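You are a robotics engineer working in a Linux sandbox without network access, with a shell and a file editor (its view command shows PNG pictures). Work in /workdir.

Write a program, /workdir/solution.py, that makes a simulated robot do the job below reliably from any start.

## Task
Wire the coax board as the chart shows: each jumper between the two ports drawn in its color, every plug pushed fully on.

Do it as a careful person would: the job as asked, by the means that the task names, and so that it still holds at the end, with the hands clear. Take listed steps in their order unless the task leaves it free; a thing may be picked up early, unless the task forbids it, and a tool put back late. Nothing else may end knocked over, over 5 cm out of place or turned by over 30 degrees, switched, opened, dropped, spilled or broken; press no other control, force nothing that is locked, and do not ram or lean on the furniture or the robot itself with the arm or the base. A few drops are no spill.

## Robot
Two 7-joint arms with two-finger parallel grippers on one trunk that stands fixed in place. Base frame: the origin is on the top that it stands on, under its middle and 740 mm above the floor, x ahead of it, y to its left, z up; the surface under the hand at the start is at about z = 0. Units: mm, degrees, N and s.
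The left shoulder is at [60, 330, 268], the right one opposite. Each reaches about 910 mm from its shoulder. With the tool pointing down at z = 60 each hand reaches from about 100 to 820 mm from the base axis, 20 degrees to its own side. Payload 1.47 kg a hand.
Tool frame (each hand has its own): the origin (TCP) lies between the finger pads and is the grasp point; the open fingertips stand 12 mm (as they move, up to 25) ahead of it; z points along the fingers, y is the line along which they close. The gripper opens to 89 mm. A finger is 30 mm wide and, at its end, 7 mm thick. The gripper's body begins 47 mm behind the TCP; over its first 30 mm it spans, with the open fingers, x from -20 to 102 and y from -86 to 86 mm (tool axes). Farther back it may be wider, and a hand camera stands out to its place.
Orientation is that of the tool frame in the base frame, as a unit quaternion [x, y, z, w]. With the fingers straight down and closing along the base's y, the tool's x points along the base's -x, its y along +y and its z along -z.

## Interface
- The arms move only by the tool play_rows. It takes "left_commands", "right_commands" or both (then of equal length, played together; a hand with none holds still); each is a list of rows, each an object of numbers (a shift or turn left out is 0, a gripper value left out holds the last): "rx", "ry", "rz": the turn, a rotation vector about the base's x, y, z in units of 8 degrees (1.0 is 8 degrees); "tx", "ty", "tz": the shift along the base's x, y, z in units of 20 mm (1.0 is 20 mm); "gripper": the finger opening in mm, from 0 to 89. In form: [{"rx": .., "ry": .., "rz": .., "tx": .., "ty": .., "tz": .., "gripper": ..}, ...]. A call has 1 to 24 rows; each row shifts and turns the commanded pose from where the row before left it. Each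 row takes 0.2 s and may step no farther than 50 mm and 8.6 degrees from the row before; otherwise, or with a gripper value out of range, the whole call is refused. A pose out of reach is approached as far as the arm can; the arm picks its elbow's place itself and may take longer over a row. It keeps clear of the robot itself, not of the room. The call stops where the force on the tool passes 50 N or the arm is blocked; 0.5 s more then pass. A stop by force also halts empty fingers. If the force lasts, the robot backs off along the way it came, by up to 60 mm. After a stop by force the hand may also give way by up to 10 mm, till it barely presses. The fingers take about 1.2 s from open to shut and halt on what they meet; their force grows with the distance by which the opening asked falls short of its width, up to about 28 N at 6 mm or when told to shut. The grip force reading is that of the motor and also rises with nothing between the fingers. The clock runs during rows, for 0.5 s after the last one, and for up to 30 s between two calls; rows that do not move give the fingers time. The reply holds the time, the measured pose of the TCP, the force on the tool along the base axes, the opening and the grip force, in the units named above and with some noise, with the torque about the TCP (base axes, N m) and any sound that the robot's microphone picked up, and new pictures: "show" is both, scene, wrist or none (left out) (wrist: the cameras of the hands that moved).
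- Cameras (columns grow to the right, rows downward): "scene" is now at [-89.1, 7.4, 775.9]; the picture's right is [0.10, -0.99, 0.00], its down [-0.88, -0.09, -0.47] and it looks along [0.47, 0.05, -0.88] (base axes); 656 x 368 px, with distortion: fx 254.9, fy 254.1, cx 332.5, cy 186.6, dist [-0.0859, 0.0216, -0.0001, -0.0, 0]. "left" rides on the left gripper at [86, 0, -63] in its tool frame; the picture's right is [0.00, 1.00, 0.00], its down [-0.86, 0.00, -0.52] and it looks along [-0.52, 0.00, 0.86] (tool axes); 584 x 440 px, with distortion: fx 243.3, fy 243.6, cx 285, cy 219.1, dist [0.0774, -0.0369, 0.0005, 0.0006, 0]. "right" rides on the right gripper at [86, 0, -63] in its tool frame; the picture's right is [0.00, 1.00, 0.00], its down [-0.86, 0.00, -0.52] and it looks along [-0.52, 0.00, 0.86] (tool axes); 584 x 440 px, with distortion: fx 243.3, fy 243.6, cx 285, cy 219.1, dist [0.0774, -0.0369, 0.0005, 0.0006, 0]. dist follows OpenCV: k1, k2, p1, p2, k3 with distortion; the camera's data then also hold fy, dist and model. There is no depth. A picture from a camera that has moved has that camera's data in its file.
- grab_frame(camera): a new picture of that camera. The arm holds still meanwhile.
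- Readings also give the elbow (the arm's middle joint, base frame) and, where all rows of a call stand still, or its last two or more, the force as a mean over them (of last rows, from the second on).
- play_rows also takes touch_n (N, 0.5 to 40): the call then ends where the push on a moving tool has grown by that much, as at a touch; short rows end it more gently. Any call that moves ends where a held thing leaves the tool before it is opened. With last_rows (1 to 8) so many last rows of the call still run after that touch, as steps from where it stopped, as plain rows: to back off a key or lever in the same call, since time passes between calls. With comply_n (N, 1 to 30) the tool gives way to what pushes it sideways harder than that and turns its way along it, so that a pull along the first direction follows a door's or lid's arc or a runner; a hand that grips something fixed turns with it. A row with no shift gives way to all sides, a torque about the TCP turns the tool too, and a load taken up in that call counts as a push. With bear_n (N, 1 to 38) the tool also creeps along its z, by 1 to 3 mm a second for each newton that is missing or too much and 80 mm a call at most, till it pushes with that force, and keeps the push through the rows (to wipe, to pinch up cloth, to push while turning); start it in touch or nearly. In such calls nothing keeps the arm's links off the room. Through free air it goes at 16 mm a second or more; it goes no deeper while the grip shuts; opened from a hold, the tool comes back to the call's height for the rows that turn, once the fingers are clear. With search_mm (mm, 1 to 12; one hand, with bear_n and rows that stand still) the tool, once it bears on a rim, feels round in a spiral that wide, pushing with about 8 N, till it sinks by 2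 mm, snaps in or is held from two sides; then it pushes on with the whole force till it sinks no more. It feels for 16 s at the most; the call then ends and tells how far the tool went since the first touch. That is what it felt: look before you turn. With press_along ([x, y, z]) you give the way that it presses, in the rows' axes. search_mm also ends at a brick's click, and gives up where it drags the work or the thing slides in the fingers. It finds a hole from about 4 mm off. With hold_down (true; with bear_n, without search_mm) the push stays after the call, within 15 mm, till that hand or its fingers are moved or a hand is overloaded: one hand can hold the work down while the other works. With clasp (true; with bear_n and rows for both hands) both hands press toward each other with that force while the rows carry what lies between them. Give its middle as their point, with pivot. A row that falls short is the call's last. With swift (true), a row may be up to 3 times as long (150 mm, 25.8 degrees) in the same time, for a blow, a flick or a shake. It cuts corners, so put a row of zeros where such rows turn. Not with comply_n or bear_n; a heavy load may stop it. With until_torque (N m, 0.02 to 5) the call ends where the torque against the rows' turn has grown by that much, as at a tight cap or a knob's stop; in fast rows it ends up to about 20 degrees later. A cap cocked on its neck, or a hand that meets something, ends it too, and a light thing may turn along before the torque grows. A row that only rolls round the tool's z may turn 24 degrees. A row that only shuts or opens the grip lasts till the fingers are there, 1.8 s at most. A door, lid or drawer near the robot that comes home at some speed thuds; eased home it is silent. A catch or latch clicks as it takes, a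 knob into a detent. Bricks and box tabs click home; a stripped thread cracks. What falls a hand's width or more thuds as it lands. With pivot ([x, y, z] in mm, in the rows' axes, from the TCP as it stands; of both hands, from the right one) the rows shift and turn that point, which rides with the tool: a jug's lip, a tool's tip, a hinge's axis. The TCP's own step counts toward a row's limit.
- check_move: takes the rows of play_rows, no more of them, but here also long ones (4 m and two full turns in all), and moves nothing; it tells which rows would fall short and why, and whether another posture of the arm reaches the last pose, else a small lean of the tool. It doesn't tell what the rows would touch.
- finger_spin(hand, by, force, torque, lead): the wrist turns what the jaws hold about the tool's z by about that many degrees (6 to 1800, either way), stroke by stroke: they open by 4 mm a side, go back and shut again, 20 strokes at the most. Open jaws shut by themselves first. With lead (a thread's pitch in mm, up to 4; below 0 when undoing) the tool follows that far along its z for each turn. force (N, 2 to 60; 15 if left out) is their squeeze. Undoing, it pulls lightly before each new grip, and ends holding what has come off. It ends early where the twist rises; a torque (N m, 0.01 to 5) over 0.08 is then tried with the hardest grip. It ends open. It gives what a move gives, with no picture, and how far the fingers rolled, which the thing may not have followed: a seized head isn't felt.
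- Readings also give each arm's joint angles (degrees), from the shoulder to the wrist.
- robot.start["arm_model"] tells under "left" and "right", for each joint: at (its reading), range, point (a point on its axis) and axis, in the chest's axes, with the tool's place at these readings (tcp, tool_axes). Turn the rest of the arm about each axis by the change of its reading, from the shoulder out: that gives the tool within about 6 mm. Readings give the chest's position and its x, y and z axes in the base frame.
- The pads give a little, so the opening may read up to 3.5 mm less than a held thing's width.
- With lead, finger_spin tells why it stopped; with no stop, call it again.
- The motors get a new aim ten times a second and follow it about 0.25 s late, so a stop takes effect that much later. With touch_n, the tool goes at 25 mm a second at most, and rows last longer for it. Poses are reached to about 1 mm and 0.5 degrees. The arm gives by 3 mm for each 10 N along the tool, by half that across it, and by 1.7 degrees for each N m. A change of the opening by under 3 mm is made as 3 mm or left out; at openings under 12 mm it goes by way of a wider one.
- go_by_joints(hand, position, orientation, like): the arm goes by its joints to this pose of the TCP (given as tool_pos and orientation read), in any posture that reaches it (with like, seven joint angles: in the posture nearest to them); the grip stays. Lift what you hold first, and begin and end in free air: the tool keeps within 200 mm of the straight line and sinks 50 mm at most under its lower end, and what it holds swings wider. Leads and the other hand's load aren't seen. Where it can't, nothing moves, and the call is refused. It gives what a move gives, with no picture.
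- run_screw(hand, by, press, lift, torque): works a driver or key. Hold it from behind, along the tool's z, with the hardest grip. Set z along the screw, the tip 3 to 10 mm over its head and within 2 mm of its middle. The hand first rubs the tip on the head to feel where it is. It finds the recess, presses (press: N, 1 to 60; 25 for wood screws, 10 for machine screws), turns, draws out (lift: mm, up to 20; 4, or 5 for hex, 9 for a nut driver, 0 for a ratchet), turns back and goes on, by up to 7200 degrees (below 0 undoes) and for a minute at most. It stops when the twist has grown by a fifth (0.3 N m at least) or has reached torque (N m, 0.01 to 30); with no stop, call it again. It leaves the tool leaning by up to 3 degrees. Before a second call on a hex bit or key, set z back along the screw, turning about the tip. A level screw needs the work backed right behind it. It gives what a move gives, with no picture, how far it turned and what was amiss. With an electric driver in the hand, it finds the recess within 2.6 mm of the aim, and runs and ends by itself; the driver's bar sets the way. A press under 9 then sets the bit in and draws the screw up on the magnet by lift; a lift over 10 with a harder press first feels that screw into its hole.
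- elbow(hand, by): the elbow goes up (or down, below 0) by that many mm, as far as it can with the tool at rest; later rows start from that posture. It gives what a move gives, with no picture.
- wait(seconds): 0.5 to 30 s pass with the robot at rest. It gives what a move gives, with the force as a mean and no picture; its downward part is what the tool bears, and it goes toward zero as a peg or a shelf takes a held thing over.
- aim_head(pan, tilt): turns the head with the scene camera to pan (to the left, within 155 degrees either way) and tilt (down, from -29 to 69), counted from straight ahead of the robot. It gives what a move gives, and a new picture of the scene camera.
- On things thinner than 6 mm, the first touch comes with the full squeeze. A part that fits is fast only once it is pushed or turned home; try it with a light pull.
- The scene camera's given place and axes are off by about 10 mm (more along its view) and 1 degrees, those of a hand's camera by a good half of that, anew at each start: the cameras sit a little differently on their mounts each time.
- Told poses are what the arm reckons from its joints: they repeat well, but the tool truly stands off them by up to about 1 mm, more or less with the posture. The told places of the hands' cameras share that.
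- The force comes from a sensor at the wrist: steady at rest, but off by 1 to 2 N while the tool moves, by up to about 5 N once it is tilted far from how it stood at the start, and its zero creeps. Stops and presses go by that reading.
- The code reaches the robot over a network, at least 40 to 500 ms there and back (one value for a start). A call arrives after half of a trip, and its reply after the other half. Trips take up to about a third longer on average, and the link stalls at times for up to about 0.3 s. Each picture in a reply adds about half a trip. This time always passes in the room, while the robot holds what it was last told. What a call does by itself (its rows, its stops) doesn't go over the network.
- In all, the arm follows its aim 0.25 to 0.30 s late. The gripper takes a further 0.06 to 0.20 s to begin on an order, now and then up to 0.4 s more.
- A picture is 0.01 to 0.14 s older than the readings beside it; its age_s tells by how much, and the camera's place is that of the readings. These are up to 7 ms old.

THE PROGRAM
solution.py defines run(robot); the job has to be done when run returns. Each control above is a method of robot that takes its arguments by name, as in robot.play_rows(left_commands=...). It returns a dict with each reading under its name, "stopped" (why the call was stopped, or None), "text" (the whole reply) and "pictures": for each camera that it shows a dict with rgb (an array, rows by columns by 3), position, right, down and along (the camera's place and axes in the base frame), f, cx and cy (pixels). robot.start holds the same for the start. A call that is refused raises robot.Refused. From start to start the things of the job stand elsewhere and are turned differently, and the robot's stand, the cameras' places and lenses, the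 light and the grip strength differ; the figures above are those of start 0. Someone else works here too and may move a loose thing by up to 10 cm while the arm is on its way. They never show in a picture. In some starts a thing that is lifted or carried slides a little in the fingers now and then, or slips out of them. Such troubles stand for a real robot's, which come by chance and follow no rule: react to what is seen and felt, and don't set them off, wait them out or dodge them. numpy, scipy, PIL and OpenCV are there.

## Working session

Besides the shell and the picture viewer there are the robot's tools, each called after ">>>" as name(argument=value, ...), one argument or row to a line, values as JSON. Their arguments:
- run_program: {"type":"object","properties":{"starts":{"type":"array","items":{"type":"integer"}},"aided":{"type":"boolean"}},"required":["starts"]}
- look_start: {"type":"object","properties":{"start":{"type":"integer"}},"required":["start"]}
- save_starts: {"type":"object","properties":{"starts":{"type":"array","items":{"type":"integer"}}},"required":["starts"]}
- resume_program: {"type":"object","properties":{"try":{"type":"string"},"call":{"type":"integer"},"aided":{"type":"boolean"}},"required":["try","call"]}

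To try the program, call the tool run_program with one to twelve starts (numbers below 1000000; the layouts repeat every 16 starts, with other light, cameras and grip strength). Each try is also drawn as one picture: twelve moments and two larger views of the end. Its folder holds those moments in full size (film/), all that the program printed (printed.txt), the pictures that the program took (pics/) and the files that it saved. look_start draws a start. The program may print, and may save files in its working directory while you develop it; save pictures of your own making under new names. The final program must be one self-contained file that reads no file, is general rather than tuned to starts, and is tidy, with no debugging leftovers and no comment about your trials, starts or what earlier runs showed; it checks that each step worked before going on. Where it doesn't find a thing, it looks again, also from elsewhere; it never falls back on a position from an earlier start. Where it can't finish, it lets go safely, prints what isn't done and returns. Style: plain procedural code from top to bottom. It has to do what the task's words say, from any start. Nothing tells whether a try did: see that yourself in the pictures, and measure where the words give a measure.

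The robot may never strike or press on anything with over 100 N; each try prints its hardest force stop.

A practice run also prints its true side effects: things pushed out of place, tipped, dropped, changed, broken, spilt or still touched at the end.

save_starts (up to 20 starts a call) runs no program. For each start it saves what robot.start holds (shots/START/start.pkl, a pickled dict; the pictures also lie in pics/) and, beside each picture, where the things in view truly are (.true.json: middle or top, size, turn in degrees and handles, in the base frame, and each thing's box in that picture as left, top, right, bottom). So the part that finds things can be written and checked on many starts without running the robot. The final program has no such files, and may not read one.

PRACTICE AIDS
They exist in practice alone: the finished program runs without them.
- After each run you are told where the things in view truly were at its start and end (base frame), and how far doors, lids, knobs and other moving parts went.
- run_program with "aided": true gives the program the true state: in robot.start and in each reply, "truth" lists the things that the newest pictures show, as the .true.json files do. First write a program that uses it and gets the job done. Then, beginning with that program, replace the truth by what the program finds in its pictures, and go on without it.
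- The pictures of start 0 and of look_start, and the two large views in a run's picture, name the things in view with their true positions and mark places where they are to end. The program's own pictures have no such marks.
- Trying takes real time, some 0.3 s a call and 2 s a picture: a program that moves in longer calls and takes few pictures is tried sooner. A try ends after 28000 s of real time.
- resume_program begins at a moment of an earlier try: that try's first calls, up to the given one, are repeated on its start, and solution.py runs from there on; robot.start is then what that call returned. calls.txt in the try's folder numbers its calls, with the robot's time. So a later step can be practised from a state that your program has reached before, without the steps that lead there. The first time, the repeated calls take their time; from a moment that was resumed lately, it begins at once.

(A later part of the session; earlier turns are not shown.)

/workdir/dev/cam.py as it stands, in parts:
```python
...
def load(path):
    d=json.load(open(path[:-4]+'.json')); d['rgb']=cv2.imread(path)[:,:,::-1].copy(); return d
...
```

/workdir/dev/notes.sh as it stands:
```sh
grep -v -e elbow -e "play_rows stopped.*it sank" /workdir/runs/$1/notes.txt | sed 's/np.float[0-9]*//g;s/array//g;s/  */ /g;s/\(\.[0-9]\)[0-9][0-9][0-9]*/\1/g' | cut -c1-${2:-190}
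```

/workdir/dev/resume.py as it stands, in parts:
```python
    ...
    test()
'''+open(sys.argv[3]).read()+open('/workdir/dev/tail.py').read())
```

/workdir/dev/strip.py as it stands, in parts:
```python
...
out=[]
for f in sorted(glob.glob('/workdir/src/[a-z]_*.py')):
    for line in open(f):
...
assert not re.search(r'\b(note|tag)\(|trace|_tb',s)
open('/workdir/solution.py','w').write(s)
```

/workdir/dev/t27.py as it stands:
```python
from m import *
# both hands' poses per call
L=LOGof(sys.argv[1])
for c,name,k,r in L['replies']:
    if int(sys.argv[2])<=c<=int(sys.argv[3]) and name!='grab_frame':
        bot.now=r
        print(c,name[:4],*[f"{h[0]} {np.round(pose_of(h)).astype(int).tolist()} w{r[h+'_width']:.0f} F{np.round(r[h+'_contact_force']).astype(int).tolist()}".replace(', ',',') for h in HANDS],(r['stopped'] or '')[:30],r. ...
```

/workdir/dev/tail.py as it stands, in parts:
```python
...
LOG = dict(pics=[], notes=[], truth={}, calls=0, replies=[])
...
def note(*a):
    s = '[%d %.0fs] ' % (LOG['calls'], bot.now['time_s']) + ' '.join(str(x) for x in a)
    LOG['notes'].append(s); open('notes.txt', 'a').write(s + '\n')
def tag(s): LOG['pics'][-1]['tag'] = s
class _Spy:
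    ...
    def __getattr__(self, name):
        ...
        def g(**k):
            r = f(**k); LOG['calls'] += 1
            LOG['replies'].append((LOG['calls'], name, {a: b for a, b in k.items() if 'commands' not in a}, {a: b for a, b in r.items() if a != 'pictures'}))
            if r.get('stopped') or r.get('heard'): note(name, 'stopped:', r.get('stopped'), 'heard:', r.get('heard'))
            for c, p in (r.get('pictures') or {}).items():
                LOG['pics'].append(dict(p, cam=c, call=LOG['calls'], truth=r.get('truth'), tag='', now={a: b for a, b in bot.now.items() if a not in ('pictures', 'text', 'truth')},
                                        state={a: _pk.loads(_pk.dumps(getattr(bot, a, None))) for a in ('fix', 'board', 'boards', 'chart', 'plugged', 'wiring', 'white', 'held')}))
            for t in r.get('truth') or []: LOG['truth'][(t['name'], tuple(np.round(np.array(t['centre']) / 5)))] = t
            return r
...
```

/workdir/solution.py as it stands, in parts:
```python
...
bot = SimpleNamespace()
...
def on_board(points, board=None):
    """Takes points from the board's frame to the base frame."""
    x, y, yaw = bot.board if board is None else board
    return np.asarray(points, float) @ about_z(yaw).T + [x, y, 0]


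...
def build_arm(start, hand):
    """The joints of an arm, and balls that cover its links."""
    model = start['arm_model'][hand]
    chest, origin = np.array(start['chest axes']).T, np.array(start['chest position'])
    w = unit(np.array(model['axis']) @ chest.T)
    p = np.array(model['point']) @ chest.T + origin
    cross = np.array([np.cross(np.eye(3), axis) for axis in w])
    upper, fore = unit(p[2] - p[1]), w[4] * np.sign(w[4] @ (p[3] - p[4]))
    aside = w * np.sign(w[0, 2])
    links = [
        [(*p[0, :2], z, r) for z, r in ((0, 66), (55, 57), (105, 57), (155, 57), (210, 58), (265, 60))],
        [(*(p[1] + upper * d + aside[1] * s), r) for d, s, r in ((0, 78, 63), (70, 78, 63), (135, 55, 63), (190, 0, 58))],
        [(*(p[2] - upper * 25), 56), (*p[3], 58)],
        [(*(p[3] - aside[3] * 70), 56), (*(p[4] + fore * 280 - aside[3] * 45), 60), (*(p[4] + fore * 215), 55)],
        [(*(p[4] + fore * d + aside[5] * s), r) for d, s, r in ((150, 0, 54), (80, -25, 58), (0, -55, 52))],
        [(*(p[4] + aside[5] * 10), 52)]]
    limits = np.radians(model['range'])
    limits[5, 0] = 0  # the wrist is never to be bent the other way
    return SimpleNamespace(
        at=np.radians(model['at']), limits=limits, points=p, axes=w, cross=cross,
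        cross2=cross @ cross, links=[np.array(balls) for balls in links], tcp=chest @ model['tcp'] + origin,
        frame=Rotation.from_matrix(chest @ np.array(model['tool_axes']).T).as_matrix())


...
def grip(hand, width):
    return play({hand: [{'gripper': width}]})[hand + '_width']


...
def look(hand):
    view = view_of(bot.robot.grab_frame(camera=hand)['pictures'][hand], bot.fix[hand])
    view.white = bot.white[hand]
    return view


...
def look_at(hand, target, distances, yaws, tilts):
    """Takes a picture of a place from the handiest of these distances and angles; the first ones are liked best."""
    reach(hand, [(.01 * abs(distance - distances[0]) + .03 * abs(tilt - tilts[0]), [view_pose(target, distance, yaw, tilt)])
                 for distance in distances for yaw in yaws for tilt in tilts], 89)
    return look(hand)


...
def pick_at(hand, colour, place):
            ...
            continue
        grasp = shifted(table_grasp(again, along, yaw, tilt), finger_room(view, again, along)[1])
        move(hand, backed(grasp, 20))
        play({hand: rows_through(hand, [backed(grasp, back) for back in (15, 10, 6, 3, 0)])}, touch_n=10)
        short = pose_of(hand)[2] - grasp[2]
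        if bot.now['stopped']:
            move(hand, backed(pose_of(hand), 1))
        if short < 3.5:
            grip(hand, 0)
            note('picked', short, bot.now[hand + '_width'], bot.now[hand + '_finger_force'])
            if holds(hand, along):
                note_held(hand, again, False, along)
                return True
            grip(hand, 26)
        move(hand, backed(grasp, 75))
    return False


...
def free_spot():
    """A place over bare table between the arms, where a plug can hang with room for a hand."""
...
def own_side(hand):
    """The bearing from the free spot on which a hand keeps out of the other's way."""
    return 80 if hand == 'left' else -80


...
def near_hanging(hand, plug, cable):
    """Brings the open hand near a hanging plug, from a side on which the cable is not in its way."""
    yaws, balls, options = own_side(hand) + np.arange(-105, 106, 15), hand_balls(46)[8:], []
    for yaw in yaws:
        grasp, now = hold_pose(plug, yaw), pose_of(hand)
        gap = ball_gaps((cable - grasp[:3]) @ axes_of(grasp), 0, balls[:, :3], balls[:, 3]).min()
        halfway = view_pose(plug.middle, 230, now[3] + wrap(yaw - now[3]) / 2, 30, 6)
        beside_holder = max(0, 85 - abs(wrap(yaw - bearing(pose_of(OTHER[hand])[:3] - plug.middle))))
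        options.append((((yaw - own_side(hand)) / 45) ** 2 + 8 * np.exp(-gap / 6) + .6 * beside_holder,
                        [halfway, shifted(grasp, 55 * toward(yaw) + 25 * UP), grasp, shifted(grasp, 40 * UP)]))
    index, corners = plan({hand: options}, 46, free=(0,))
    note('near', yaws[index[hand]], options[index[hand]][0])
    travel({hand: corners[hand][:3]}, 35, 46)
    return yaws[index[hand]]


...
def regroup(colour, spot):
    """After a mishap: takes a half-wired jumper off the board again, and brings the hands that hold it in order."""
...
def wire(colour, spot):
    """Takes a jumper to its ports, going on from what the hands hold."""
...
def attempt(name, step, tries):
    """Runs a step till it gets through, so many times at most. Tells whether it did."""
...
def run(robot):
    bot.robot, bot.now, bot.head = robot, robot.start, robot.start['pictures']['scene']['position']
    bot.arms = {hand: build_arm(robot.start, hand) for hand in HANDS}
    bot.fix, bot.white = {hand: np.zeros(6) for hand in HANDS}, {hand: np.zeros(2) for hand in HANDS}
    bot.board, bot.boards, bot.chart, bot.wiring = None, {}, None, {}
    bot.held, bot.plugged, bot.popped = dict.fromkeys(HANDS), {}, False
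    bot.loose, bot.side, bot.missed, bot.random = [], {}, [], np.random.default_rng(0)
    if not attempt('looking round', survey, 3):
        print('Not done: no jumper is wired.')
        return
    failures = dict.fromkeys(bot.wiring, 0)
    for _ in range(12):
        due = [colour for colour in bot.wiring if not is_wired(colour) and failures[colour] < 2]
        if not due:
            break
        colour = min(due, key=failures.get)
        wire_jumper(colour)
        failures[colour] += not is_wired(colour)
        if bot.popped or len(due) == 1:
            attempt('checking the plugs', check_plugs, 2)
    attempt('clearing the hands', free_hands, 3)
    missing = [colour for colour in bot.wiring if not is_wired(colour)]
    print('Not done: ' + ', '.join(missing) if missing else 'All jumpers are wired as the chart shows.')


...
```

View /workdir/dev/a.png

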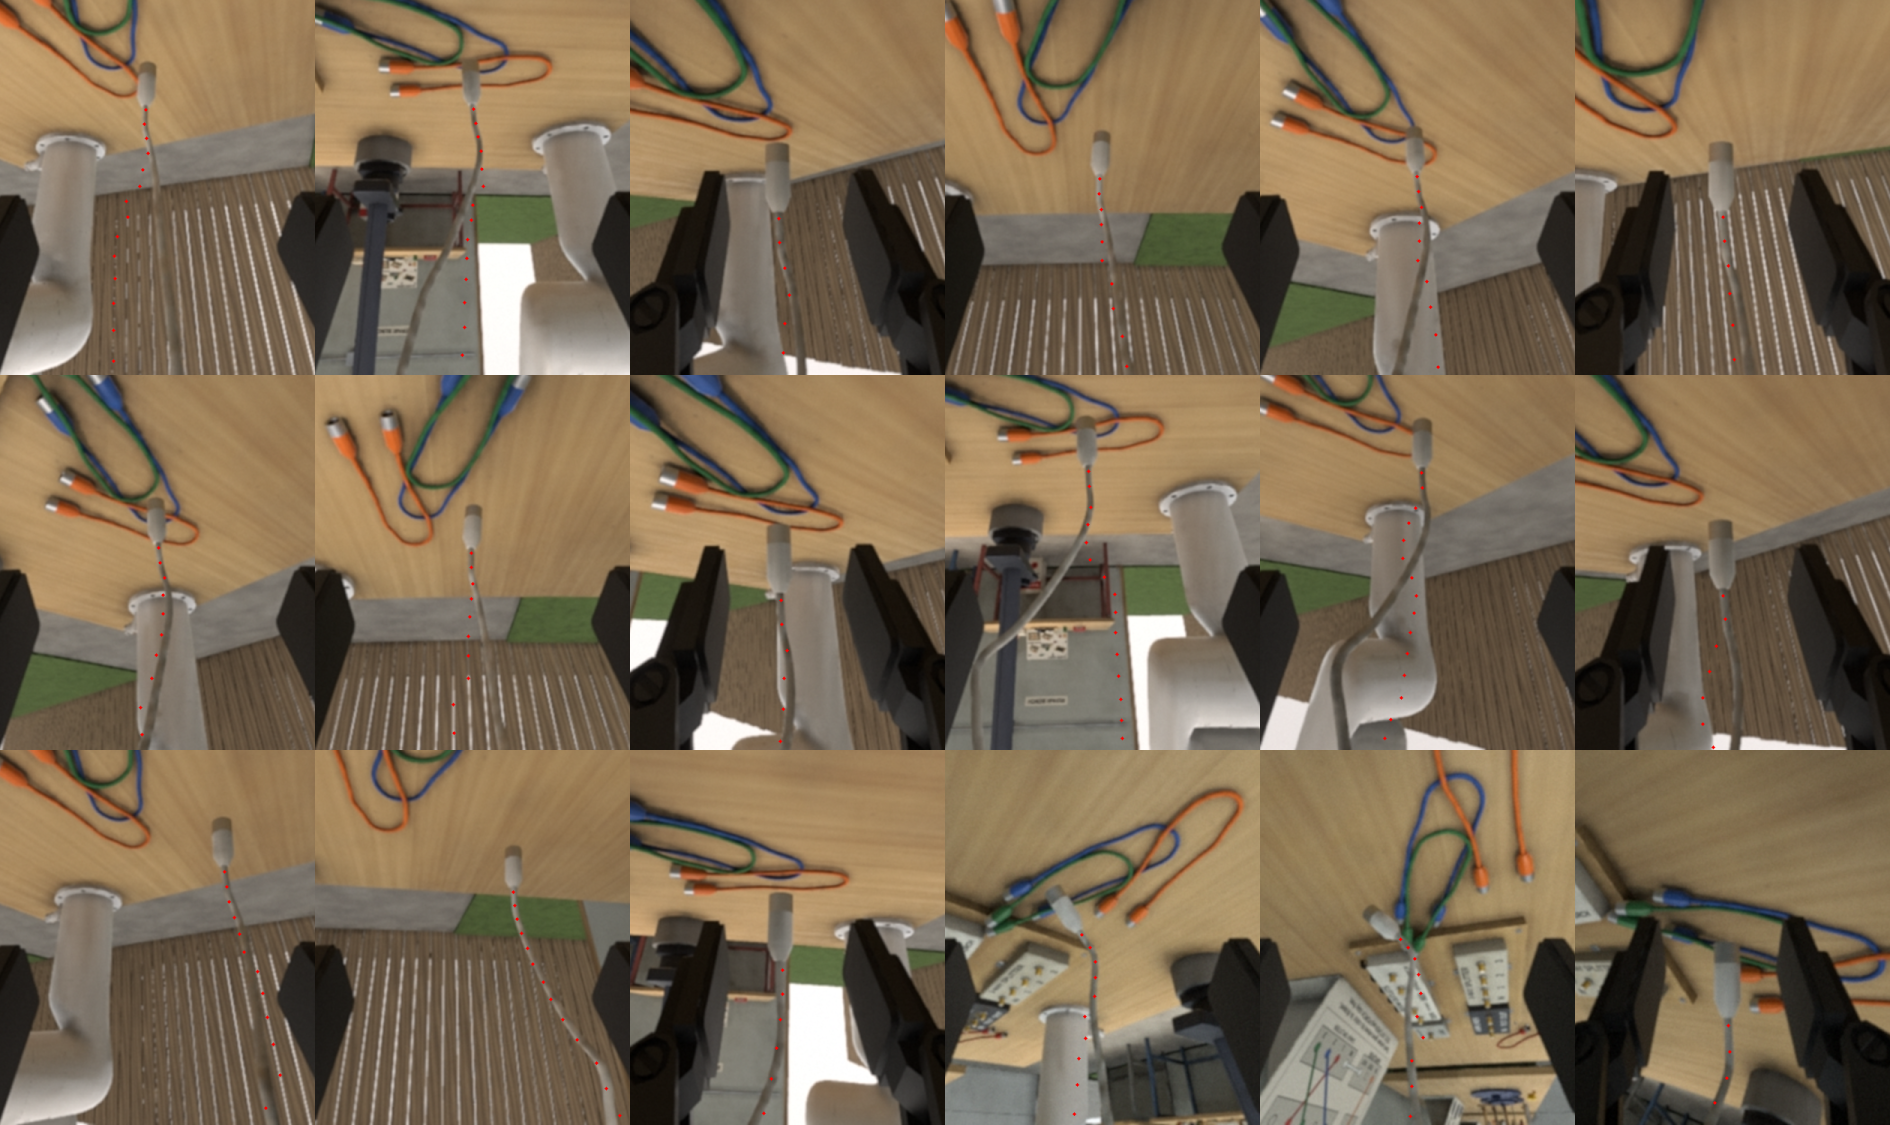

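```bash
cd /workdir; sh dev/notes.sh 026_start106 170 | sed -n '/^\[1[5-9][0-9] /p;/^\[2[0-9][0-9] /p;/^\[3[0-4][0-9] /p' | grep -v -e hang3 -e survey | cut -c1-150 | head -48
```

```text
[150 440s] took 14.4 27.7
[151 444s] ports [303.11 409.98 74.97 80. 37.79 0. ] [430.74 384.19 74.84 -80. 38. 0. ]
[156 464s] push left 5 [302.77 403.11 44.81] [79.2 37.55 -1.53] 14.4 None [0.4, -0.2, 0.3]
[159 467s] play_rows stopped: None heard: snap
[162 473s] home left amplifier IN 44.6:3/10 42.9:2/14 39.8:3/14* 39.7:3/22 39.7:4/32 [302.73 403.01 39.65] [0.6, -0.5, 0.4]
[164 480s] push right 5 [429.98 389.46 44.73] [-78.66 38.55 1.22] 14.4 None [0.9, -0.2, 2.0]
[171 488s] play_rows stopped: None heard: snap
[176 497s] home right LINE 44.8:3/4 44.8:6/7 44.8:3/9 44.6:3/11 44.3:3/14 44.0:4/16 40.1:2/13* 40.0:3/18 40.0:5/20 39.9:4/23 39.9:4/25 [429.89 389.59 
[193 549s] close green [(([530.97, 469.3 , 6.75]), ([-0.06, 1. , 0.06]), (0.99), (0.96)), (([483.13, 468.24, 9.32]), ([-0.04, 1. , 0.05]), (0.97), (0.
[196 562s] pregrasp 18 93.2 0 [-0.26 -0.25 -0. ] 0.9 0.9 ((1.8e-05), ([ 0., 0., -0.]))
[199 568s] picked 0.3 14.8 28.0
[208 598s] hang right [ 306.47 -111.99 69.78] [321.8 -26.1 391.3 -99.98 -24.91 0.04] [(([ 326.48, -111.61, 72.55]), ([-0.11, -0.04, 0.99]), (0.98), (0
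[208 598s] near -50 0.8
[212 607s] took 14.1 27.9
[222 639s] hang left [ 306.58 -111.75 69.77] [ 318.2 -175. 356.3 -79.71 25.05 -0.46] [(([ 302.04, -108.26, 69.47]), ([-0.22, 0.12, 0.97]), (0.96), (0.
[222 639s] near 50 0.5
[226 647s] took 14.1 27.5
[227 650s] ports [433.09 195.51 74.51 65. 37.68 0. ] [305.74 88.76 74.54 -50. 37.91 0. ]
[231 678s] push left 5 [430.23 190.07 44.46] [64.82 37.42 0.27] 14.1 None [-1.9, 1.8, 11.3]
[234 680s] play_rows stopped: None heard: snap
[236 684s] home left BED 44.3:4/19 43.7:4/23 39.7:1/19* 39.7:5/28 [430.44 190.04 39.56] [-2.2, 1.8, 11.5]
[238 695s] push right 5 [301.88 93.66 44.43] [-50.59 35.91 -0.63] 14.1 None [0.9, -0.2, 1.5]
[242 700s] play_rows stopped: None heard: snap
[245 705s] home right splitter 3 44.4:4/8 44.2:4/14 41.7:3/15 39.8:3/16* 39.8:4/22 39.8:5/28 [302. 93.9 39.77] [1.2, 0.3, 1.7]
[261 756s] close red [(([263.62, 472.14, 6.34]), ([0.44, 0.9 , 0.04]), (0.97), (0.9)), (([226.72, 502.38, 6.45]), ([0.46, 0.89, 0.04]), (0.96), (0.87)
[265 772s] pregrasp 18 62.8 20 [-0.43 -1.58 -0. ] 0.8 0.8 ((0.0), ([ 0., -0., 0.]))
[268 777s] picked -0.0 14.8 27.8
[278 811s] hang right [ 306.9 -112.46 69.55] [321.2 -29.1 372.3 -99.75 -25.16 0.1 ] [(([ 296.44, -111.83, 64.72]), ([ 0.05, -0.07, 1. ]), (0.83), (0.9
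[278 811s] near -80 2.8
[282 818s] took 14.8 28.0
[292 851s] hang left [ 306.34 -111.41 70.19] [ 318. -174.5 356.7 -79.48 25.25 0.2 ] [(([ 311.38, -117.67, 73.96]), ([-0.23, 0.25, 0.94]), (0.76), (0.9
[292 851s] near 50 0.7
[296 859s] took 14.1 27.7
[297 863s] ports [431.73 149.27 74.09 80. 38.3 0. ] [304.06 175.92 74.71 -65. 37.71 0. ]
[301 884s] push left 5 [430.16 142.92 41.81] [76.83 38.03 -2.57] 14.1 None [0.1, -0.4, 1.2]
[303 886s] play_rows stopped: None heard: snap
[307 893s] home left OFFICE 41.8:3/7 40.4:4/11* 39.8:3/15 39.7:4/21 39.7:7/29 [430.29 142.79 39.72] [0.1, -0.2, 0.4]
[309 904s] push right 5 [301.99 182.41 44.47] [-64.14 39.01 1.82] 14.8 None [1.6, 1.1, 2.6]
[314 910s] play_rows stopped: None heard: snap
[317 916s] home right splitter 1 44.5:2/6 44.4:5/13 44.4:5/17 43.6:5/21 39.7:1/17* 39.7:4/23 39.6:4/28 [301.54 182.37 39.58] [1.3, 0.8, 2.0]
[319 917s] play_rows stopped: stopped in row 6 (left hand): the force on the tool changed by as much as was asked; the commanded pose now lies on the 
[319 920s] HOOKED left [435.6 177. 109. 80. 37.66 -0.41] [-0.2, -1.1, -4.0]
[320 920s] play_rows stopped: stopped in row 5 (left hand): the force on the tool changed by as much as was asked; the commanded pose now lies on the 
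[320 922s] HOOKED left [437.1 190.2 105.4 79.74 37.83 -0.17] [0.1, -3.5, -3.5]
[321 922s] play_rows stopped: stopped in row 12 (left hand): the force on the tool changed by as much as was asked; the commanded pose now lies on the
[321 929s] HOOKED left [429.4 147.6 206.6 79.65 37.58 -0.44] [-0.6, 0.2, -2.9]
[322 929s] play_rows stopped: stopped in row 11 (left hand): the force on the tool changed by as much as was asked; the commanded pose now lies on the
[322 936s] HOOKED left [428.9 147.3 208.6 79.59 37.64 -0.38] [-0.7, 0.2, -3.2]
```

```bash
cd /workdir; sh dev/notes.sh 026_start106 170 | sed -n '/^\[32[3-9] /p;/^\[3[3-9][0-9] /p;/^\[4[0-6][0-9] /p' | grep -v -e hang3 -e survey -e "stopped in row" -e "heard: snap" | cut -c1-140 | head -24; python3 dev/t27.py 026_start106 318 336 | cut -c1-110
```

```text
[323 942s] HOOKED left [491.1 135.5 135.2 80.31 37.6 1.25] [-2.8, 0.9, -0.7]
[323 942s] TROUBLE red jumper the left hand is caught ['go_on', 'wire', 'free_hands', 'withdraw']
[324 944s] HOOKED left [489.8 146. 146.2 80.47 37.67 1.98] [-1.7, 0.2, -1.3]
[325 944s] play_rows stopped: None heard: pop
[328 964s] play_rows stopped: None heard: thud, thud
[350 1027s] votes {4: 3, 3: 5, 6: 3, 12: 5, 9: 4, 0: 4, 8: -2, 2: 6}
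[362 1073s] play_rows stopped: None heard: pop
[371 1110s] hang right [ 306.01 -112.19 70.3 ] [317.4 -48.6 357.1 80.16 25.03 0.23] [(([ 307.51, -121.58, 52.03]), ([-0.06, -0.29, 0.96]), (
[371 1110s] near -50 0.5
[375 1120s] took 13.7 27.5
[375 1120s] TROUBLE red jumper there is no clear way for the arm ['go_on', 'wire', 'level_hands', 'plan']
[386 1161s] hang right [ 304.84 -124.46 74.4 ] [316.3 -60.7 360.7 79.77 25.01 -0.02] [(([ 308.93, -133.73, 55.79]), ([-0.11, -0.28, 0.95]), 
[386 1161s] near -65 0.2
[390 1170s] took 14.8 28.1
[391 1174s] ports [437.41 139.47 74.6 -25. 37.76 0. ] [303.6 176.89 75.02 -65. 37.86 0. ]
[395 1202s] push left 5 [432.8 140.68 43.86] [-24.37 39.59 -0.56] 13.7 None [-0.5, 4.9, 7.8]
[401 1211s] JAM left OFFICE 43.7:5/15 43.6:5/22 43.6:4/29 43.6:5/35 43.6:4/39
[401 1211s] TROUBLE red jumper the plug does not go on OFFICE ['go_on', 'wire', 'push_on']
[413 1241s] hang left [ 296.3 -109.97 73.35] [ 307.3 -172. 360. -79.94 25.17 0. ] [(([ 310.14, -107.05, 77.48]), ([-0. , 0.55, 0.84]), (0.8)
[413 1241s] near 35 1.1
[418 1254s] took 14.4 27.9
[419 1260s] ports [436.7 139.8 74.55 -25. 38.06 0. ] [303.6 176.89 75.02 -65. 37.86 0. ]
[423 1288s] push left 5 [430.03 142.05 44.2 ] [-25.93 36.77 -0.34] 14.4 None [2.8, -2.7, 10.5]
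[427 1294s] home left OFFICE 43.7:1/20 39.4:1/19* 39.5:4/27 [429.98 141.96 39.45] [3.4, -1.5, 13.5]
318 play l [431,149,74,80,37,0] w28 F[0,0,0] r [304,176,74,-65,37,0] w15 F[1,1,2]  
319 play l [436,177,109,80,38,0] w28 F[0,-1,-4] r [304,176,74,-65,37,0] w15 F[1,1,2] stopped in row 6 (left ha
320 play l [437,190,105,80,38,0] w28 F[0,-4,-4] r [304,176,74,-65,37,0] w15 F[1,1,2] stopped in row 5 (left ha
321 play l [429,148,207,80,38,0] w28 F[-1,0,-3] r [304,176,74,-65,37,0] w15 F[1,0,2] stopped in row 12 (left h
322 play l [429,147,209,80,38,0] w28 F[-1,0,-3] r [304,176,74,-65,37,0] w15 F[1,0,2] stopped in row 11 (left h
323 play l [491,136,135,80,38,1] w28 F[-3,1,-1] r [304,176,74,-65,37,0] w15 F[1,1,2] stopped in row 12 (left h
324 play l [490,146,146,80,38,2] w28 F[-2,0,-1] r [304,176,74,-65,37,0] w15 F[1,0,2] stopped in row 4 (left ha
325 play l [503,225,250,80,38,2] w28 F[0,0,-1] r [304,176,74,-65,37,0] w15 F[1,1,2]  pop
326 play l [503,225,250,80,38,2] w28 F[-1,0,-1] r [304,176,74,-65,37,0] w28 F[1,1,2]  
327 play l [503,225,250,80,38,2] w28 F[-1,0,0] r [322,139,250,-65,37,0] w28 F[1,0,1]  
328 play l [354,434,460,86,0,0] w28 F[0,0,0] r [322,139,250,-65,37,0] w28 F[1,1,1]  thud, thud
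329 play l [225,616,420,160,0,0] w28 F[0,0,0] r [322,139,250,-65,37,0] w28 F[1,0,1]  
330 go_b l [225,616,419,160,0,0] w28 F[0,0,0] r [322,139,250,-65,37,0] w28 F[1,0,1]  
331 go_b l [225,616,420,160,0,0] w28 F[0,0,0] r [322,139,250,-65,37,0] w28 F[1,0,2]  
332 play l [225,616,420,160,0,0] w28 F[0,0,0] r [307,-213,335,-5,18,0] w28 F[0,1,0]  
333 play l [225,616,420,160,0,0] w28 F[0,0,0] r [293,-563,419,55,0,0] w28 F[0,0,0]  
334 go_b l [225,616,420,160,0,0] w28 F[0,0,0] r [294,-562,419,55,0,0] w28 F[0,0,0]  
335 play l [366,292,201,90,-20,0] w88 F[1,0,0] r [294,-562,419,55,0,0] w28 F[0,0,0]  
```

>>> save_starts(
  starts=[124,140,156,172,188,204,220,236,252,268,284,300],
)

```text
shots/124: start.pkl, pics/000_scene.true.json, pics/000_right.true.json, pics/000_left.true.json
shots/140: start.pkl, pics/000_scene.true.json, pics/000_right.true.json, pics/000_left.true.json
shots/156: start.pkl, pics/000_scene.true.json, pics/000_right.true.json, pics/000_left.true.json
shots/172: start.pkl, pics/000_scene.true.json, pics/000_right.true.json, pics/000_left.true.json
shots/188: start.pkl, pics/000_scene.true.json, pics/000_right.true.json, pics/000_left.true.json
shots/204: start.pkl, pics/000_scene.true.json, pics/000_right.true.json, pics/000_left.true.json
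shots/220: start.pkl, pics/000_scene.true.json, pics/000_right.true.json, pics/000_left.true.json
shots/236: start.pkl, pics/000_scene.true.json, pics/000_right.true.json, pics/000_left.true.json
shots/252: start.pkl, pics/000_scene.true.json, pics/000_right.true.json, pics/000_left.true.json
shots/268: start.pkl, pics/000_scene.true.json, pics/000_right.true.json, pics/000_left.true.json
shots/284: start.pkl, pics/000_scene.true.json, pics/000_right.true.json, pics/000_left.true.json
shots/300: start.pkl, pics/000_scene.true.json, pics/000_right.true.json, pics/000_left.true.json
```

```bash
cd /workdir; cat > dev/e1.py <<'E'
import pickle,glob
starts=[124,140,156,172,188,204,220,236,252,268,284,300]
var=[(-60,20),(-60,-10),(-20,60),(-20,20),(-20,-10),(10,20),(-110,60),(-110,110),(-110,20),(-60,110),(-60,60),(-140,80)]
keys={round(float(pickle.load(open(f'/workdir/shots/{s}/start.pkl','rb'))['pictures']['left']['position'][0]*1000+pickle.load(open(f'/workdir/shots/{s}/start.pkl','rb'))['pictures']['scene']['f']),1):v for s,v in zip(starts,var)}
assert len(keys)==12,keys
src=''.join(open(f).read() for f in sorted(glob.glob('/workdir/src/[a-z]_*.py')))
src=src.replace("options.append((((yaw - own_side(hand)) / 45) ** 2 + 8 * np.exp(-gap / 6) + .6 * beside_holder,","options.append((abs(yaw - bot.want[hand]),")
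src=src.replace("        grip(hand, 0)\n        note('took'","        look(hand); tag('hang4'); LOG['pics'][-1]['plug'] = again\n        grip(hand, 0)\n        note('took'")
src=src.replace("    failures = dict.fromkeys(bot.wiring, 0)\n",f"""    key = robot.start['pictures']['left']['position'][0] * 1000 + robot.start['pictures']['scene']['f']
    table = {keys!r}
    bot.want = dict(zip(('right', 'left'), table[min(table, key=lambda k: abs(k - key))]))
    print(bot.want)
    attempt('white', lambda: (regroup('white', free_spot()), wire('white', free_spot())), 2)
    look_at('right', on_board([-110, 20, 100]), (230, 270), range(-120, 1, 20), (-10, 5)); tag('top')
    print([(t['centre'], t.get('size')) for t in LOG['pics'][-1]['truth'] or [] if 'white coax j' in t['name']])
    return
    failures = dict.fromkeys(bot.wiring, 0)
""")
open('/workdir/solution.py','w').write(src+open('/workdir/dev/tail.py').read())
E
python3 dev/e1.py; grep -c "bot.want\|hang4" solution.py; python3 -c "import ast;ast.parse(open('solution.py').read())"
```

```text
4
```

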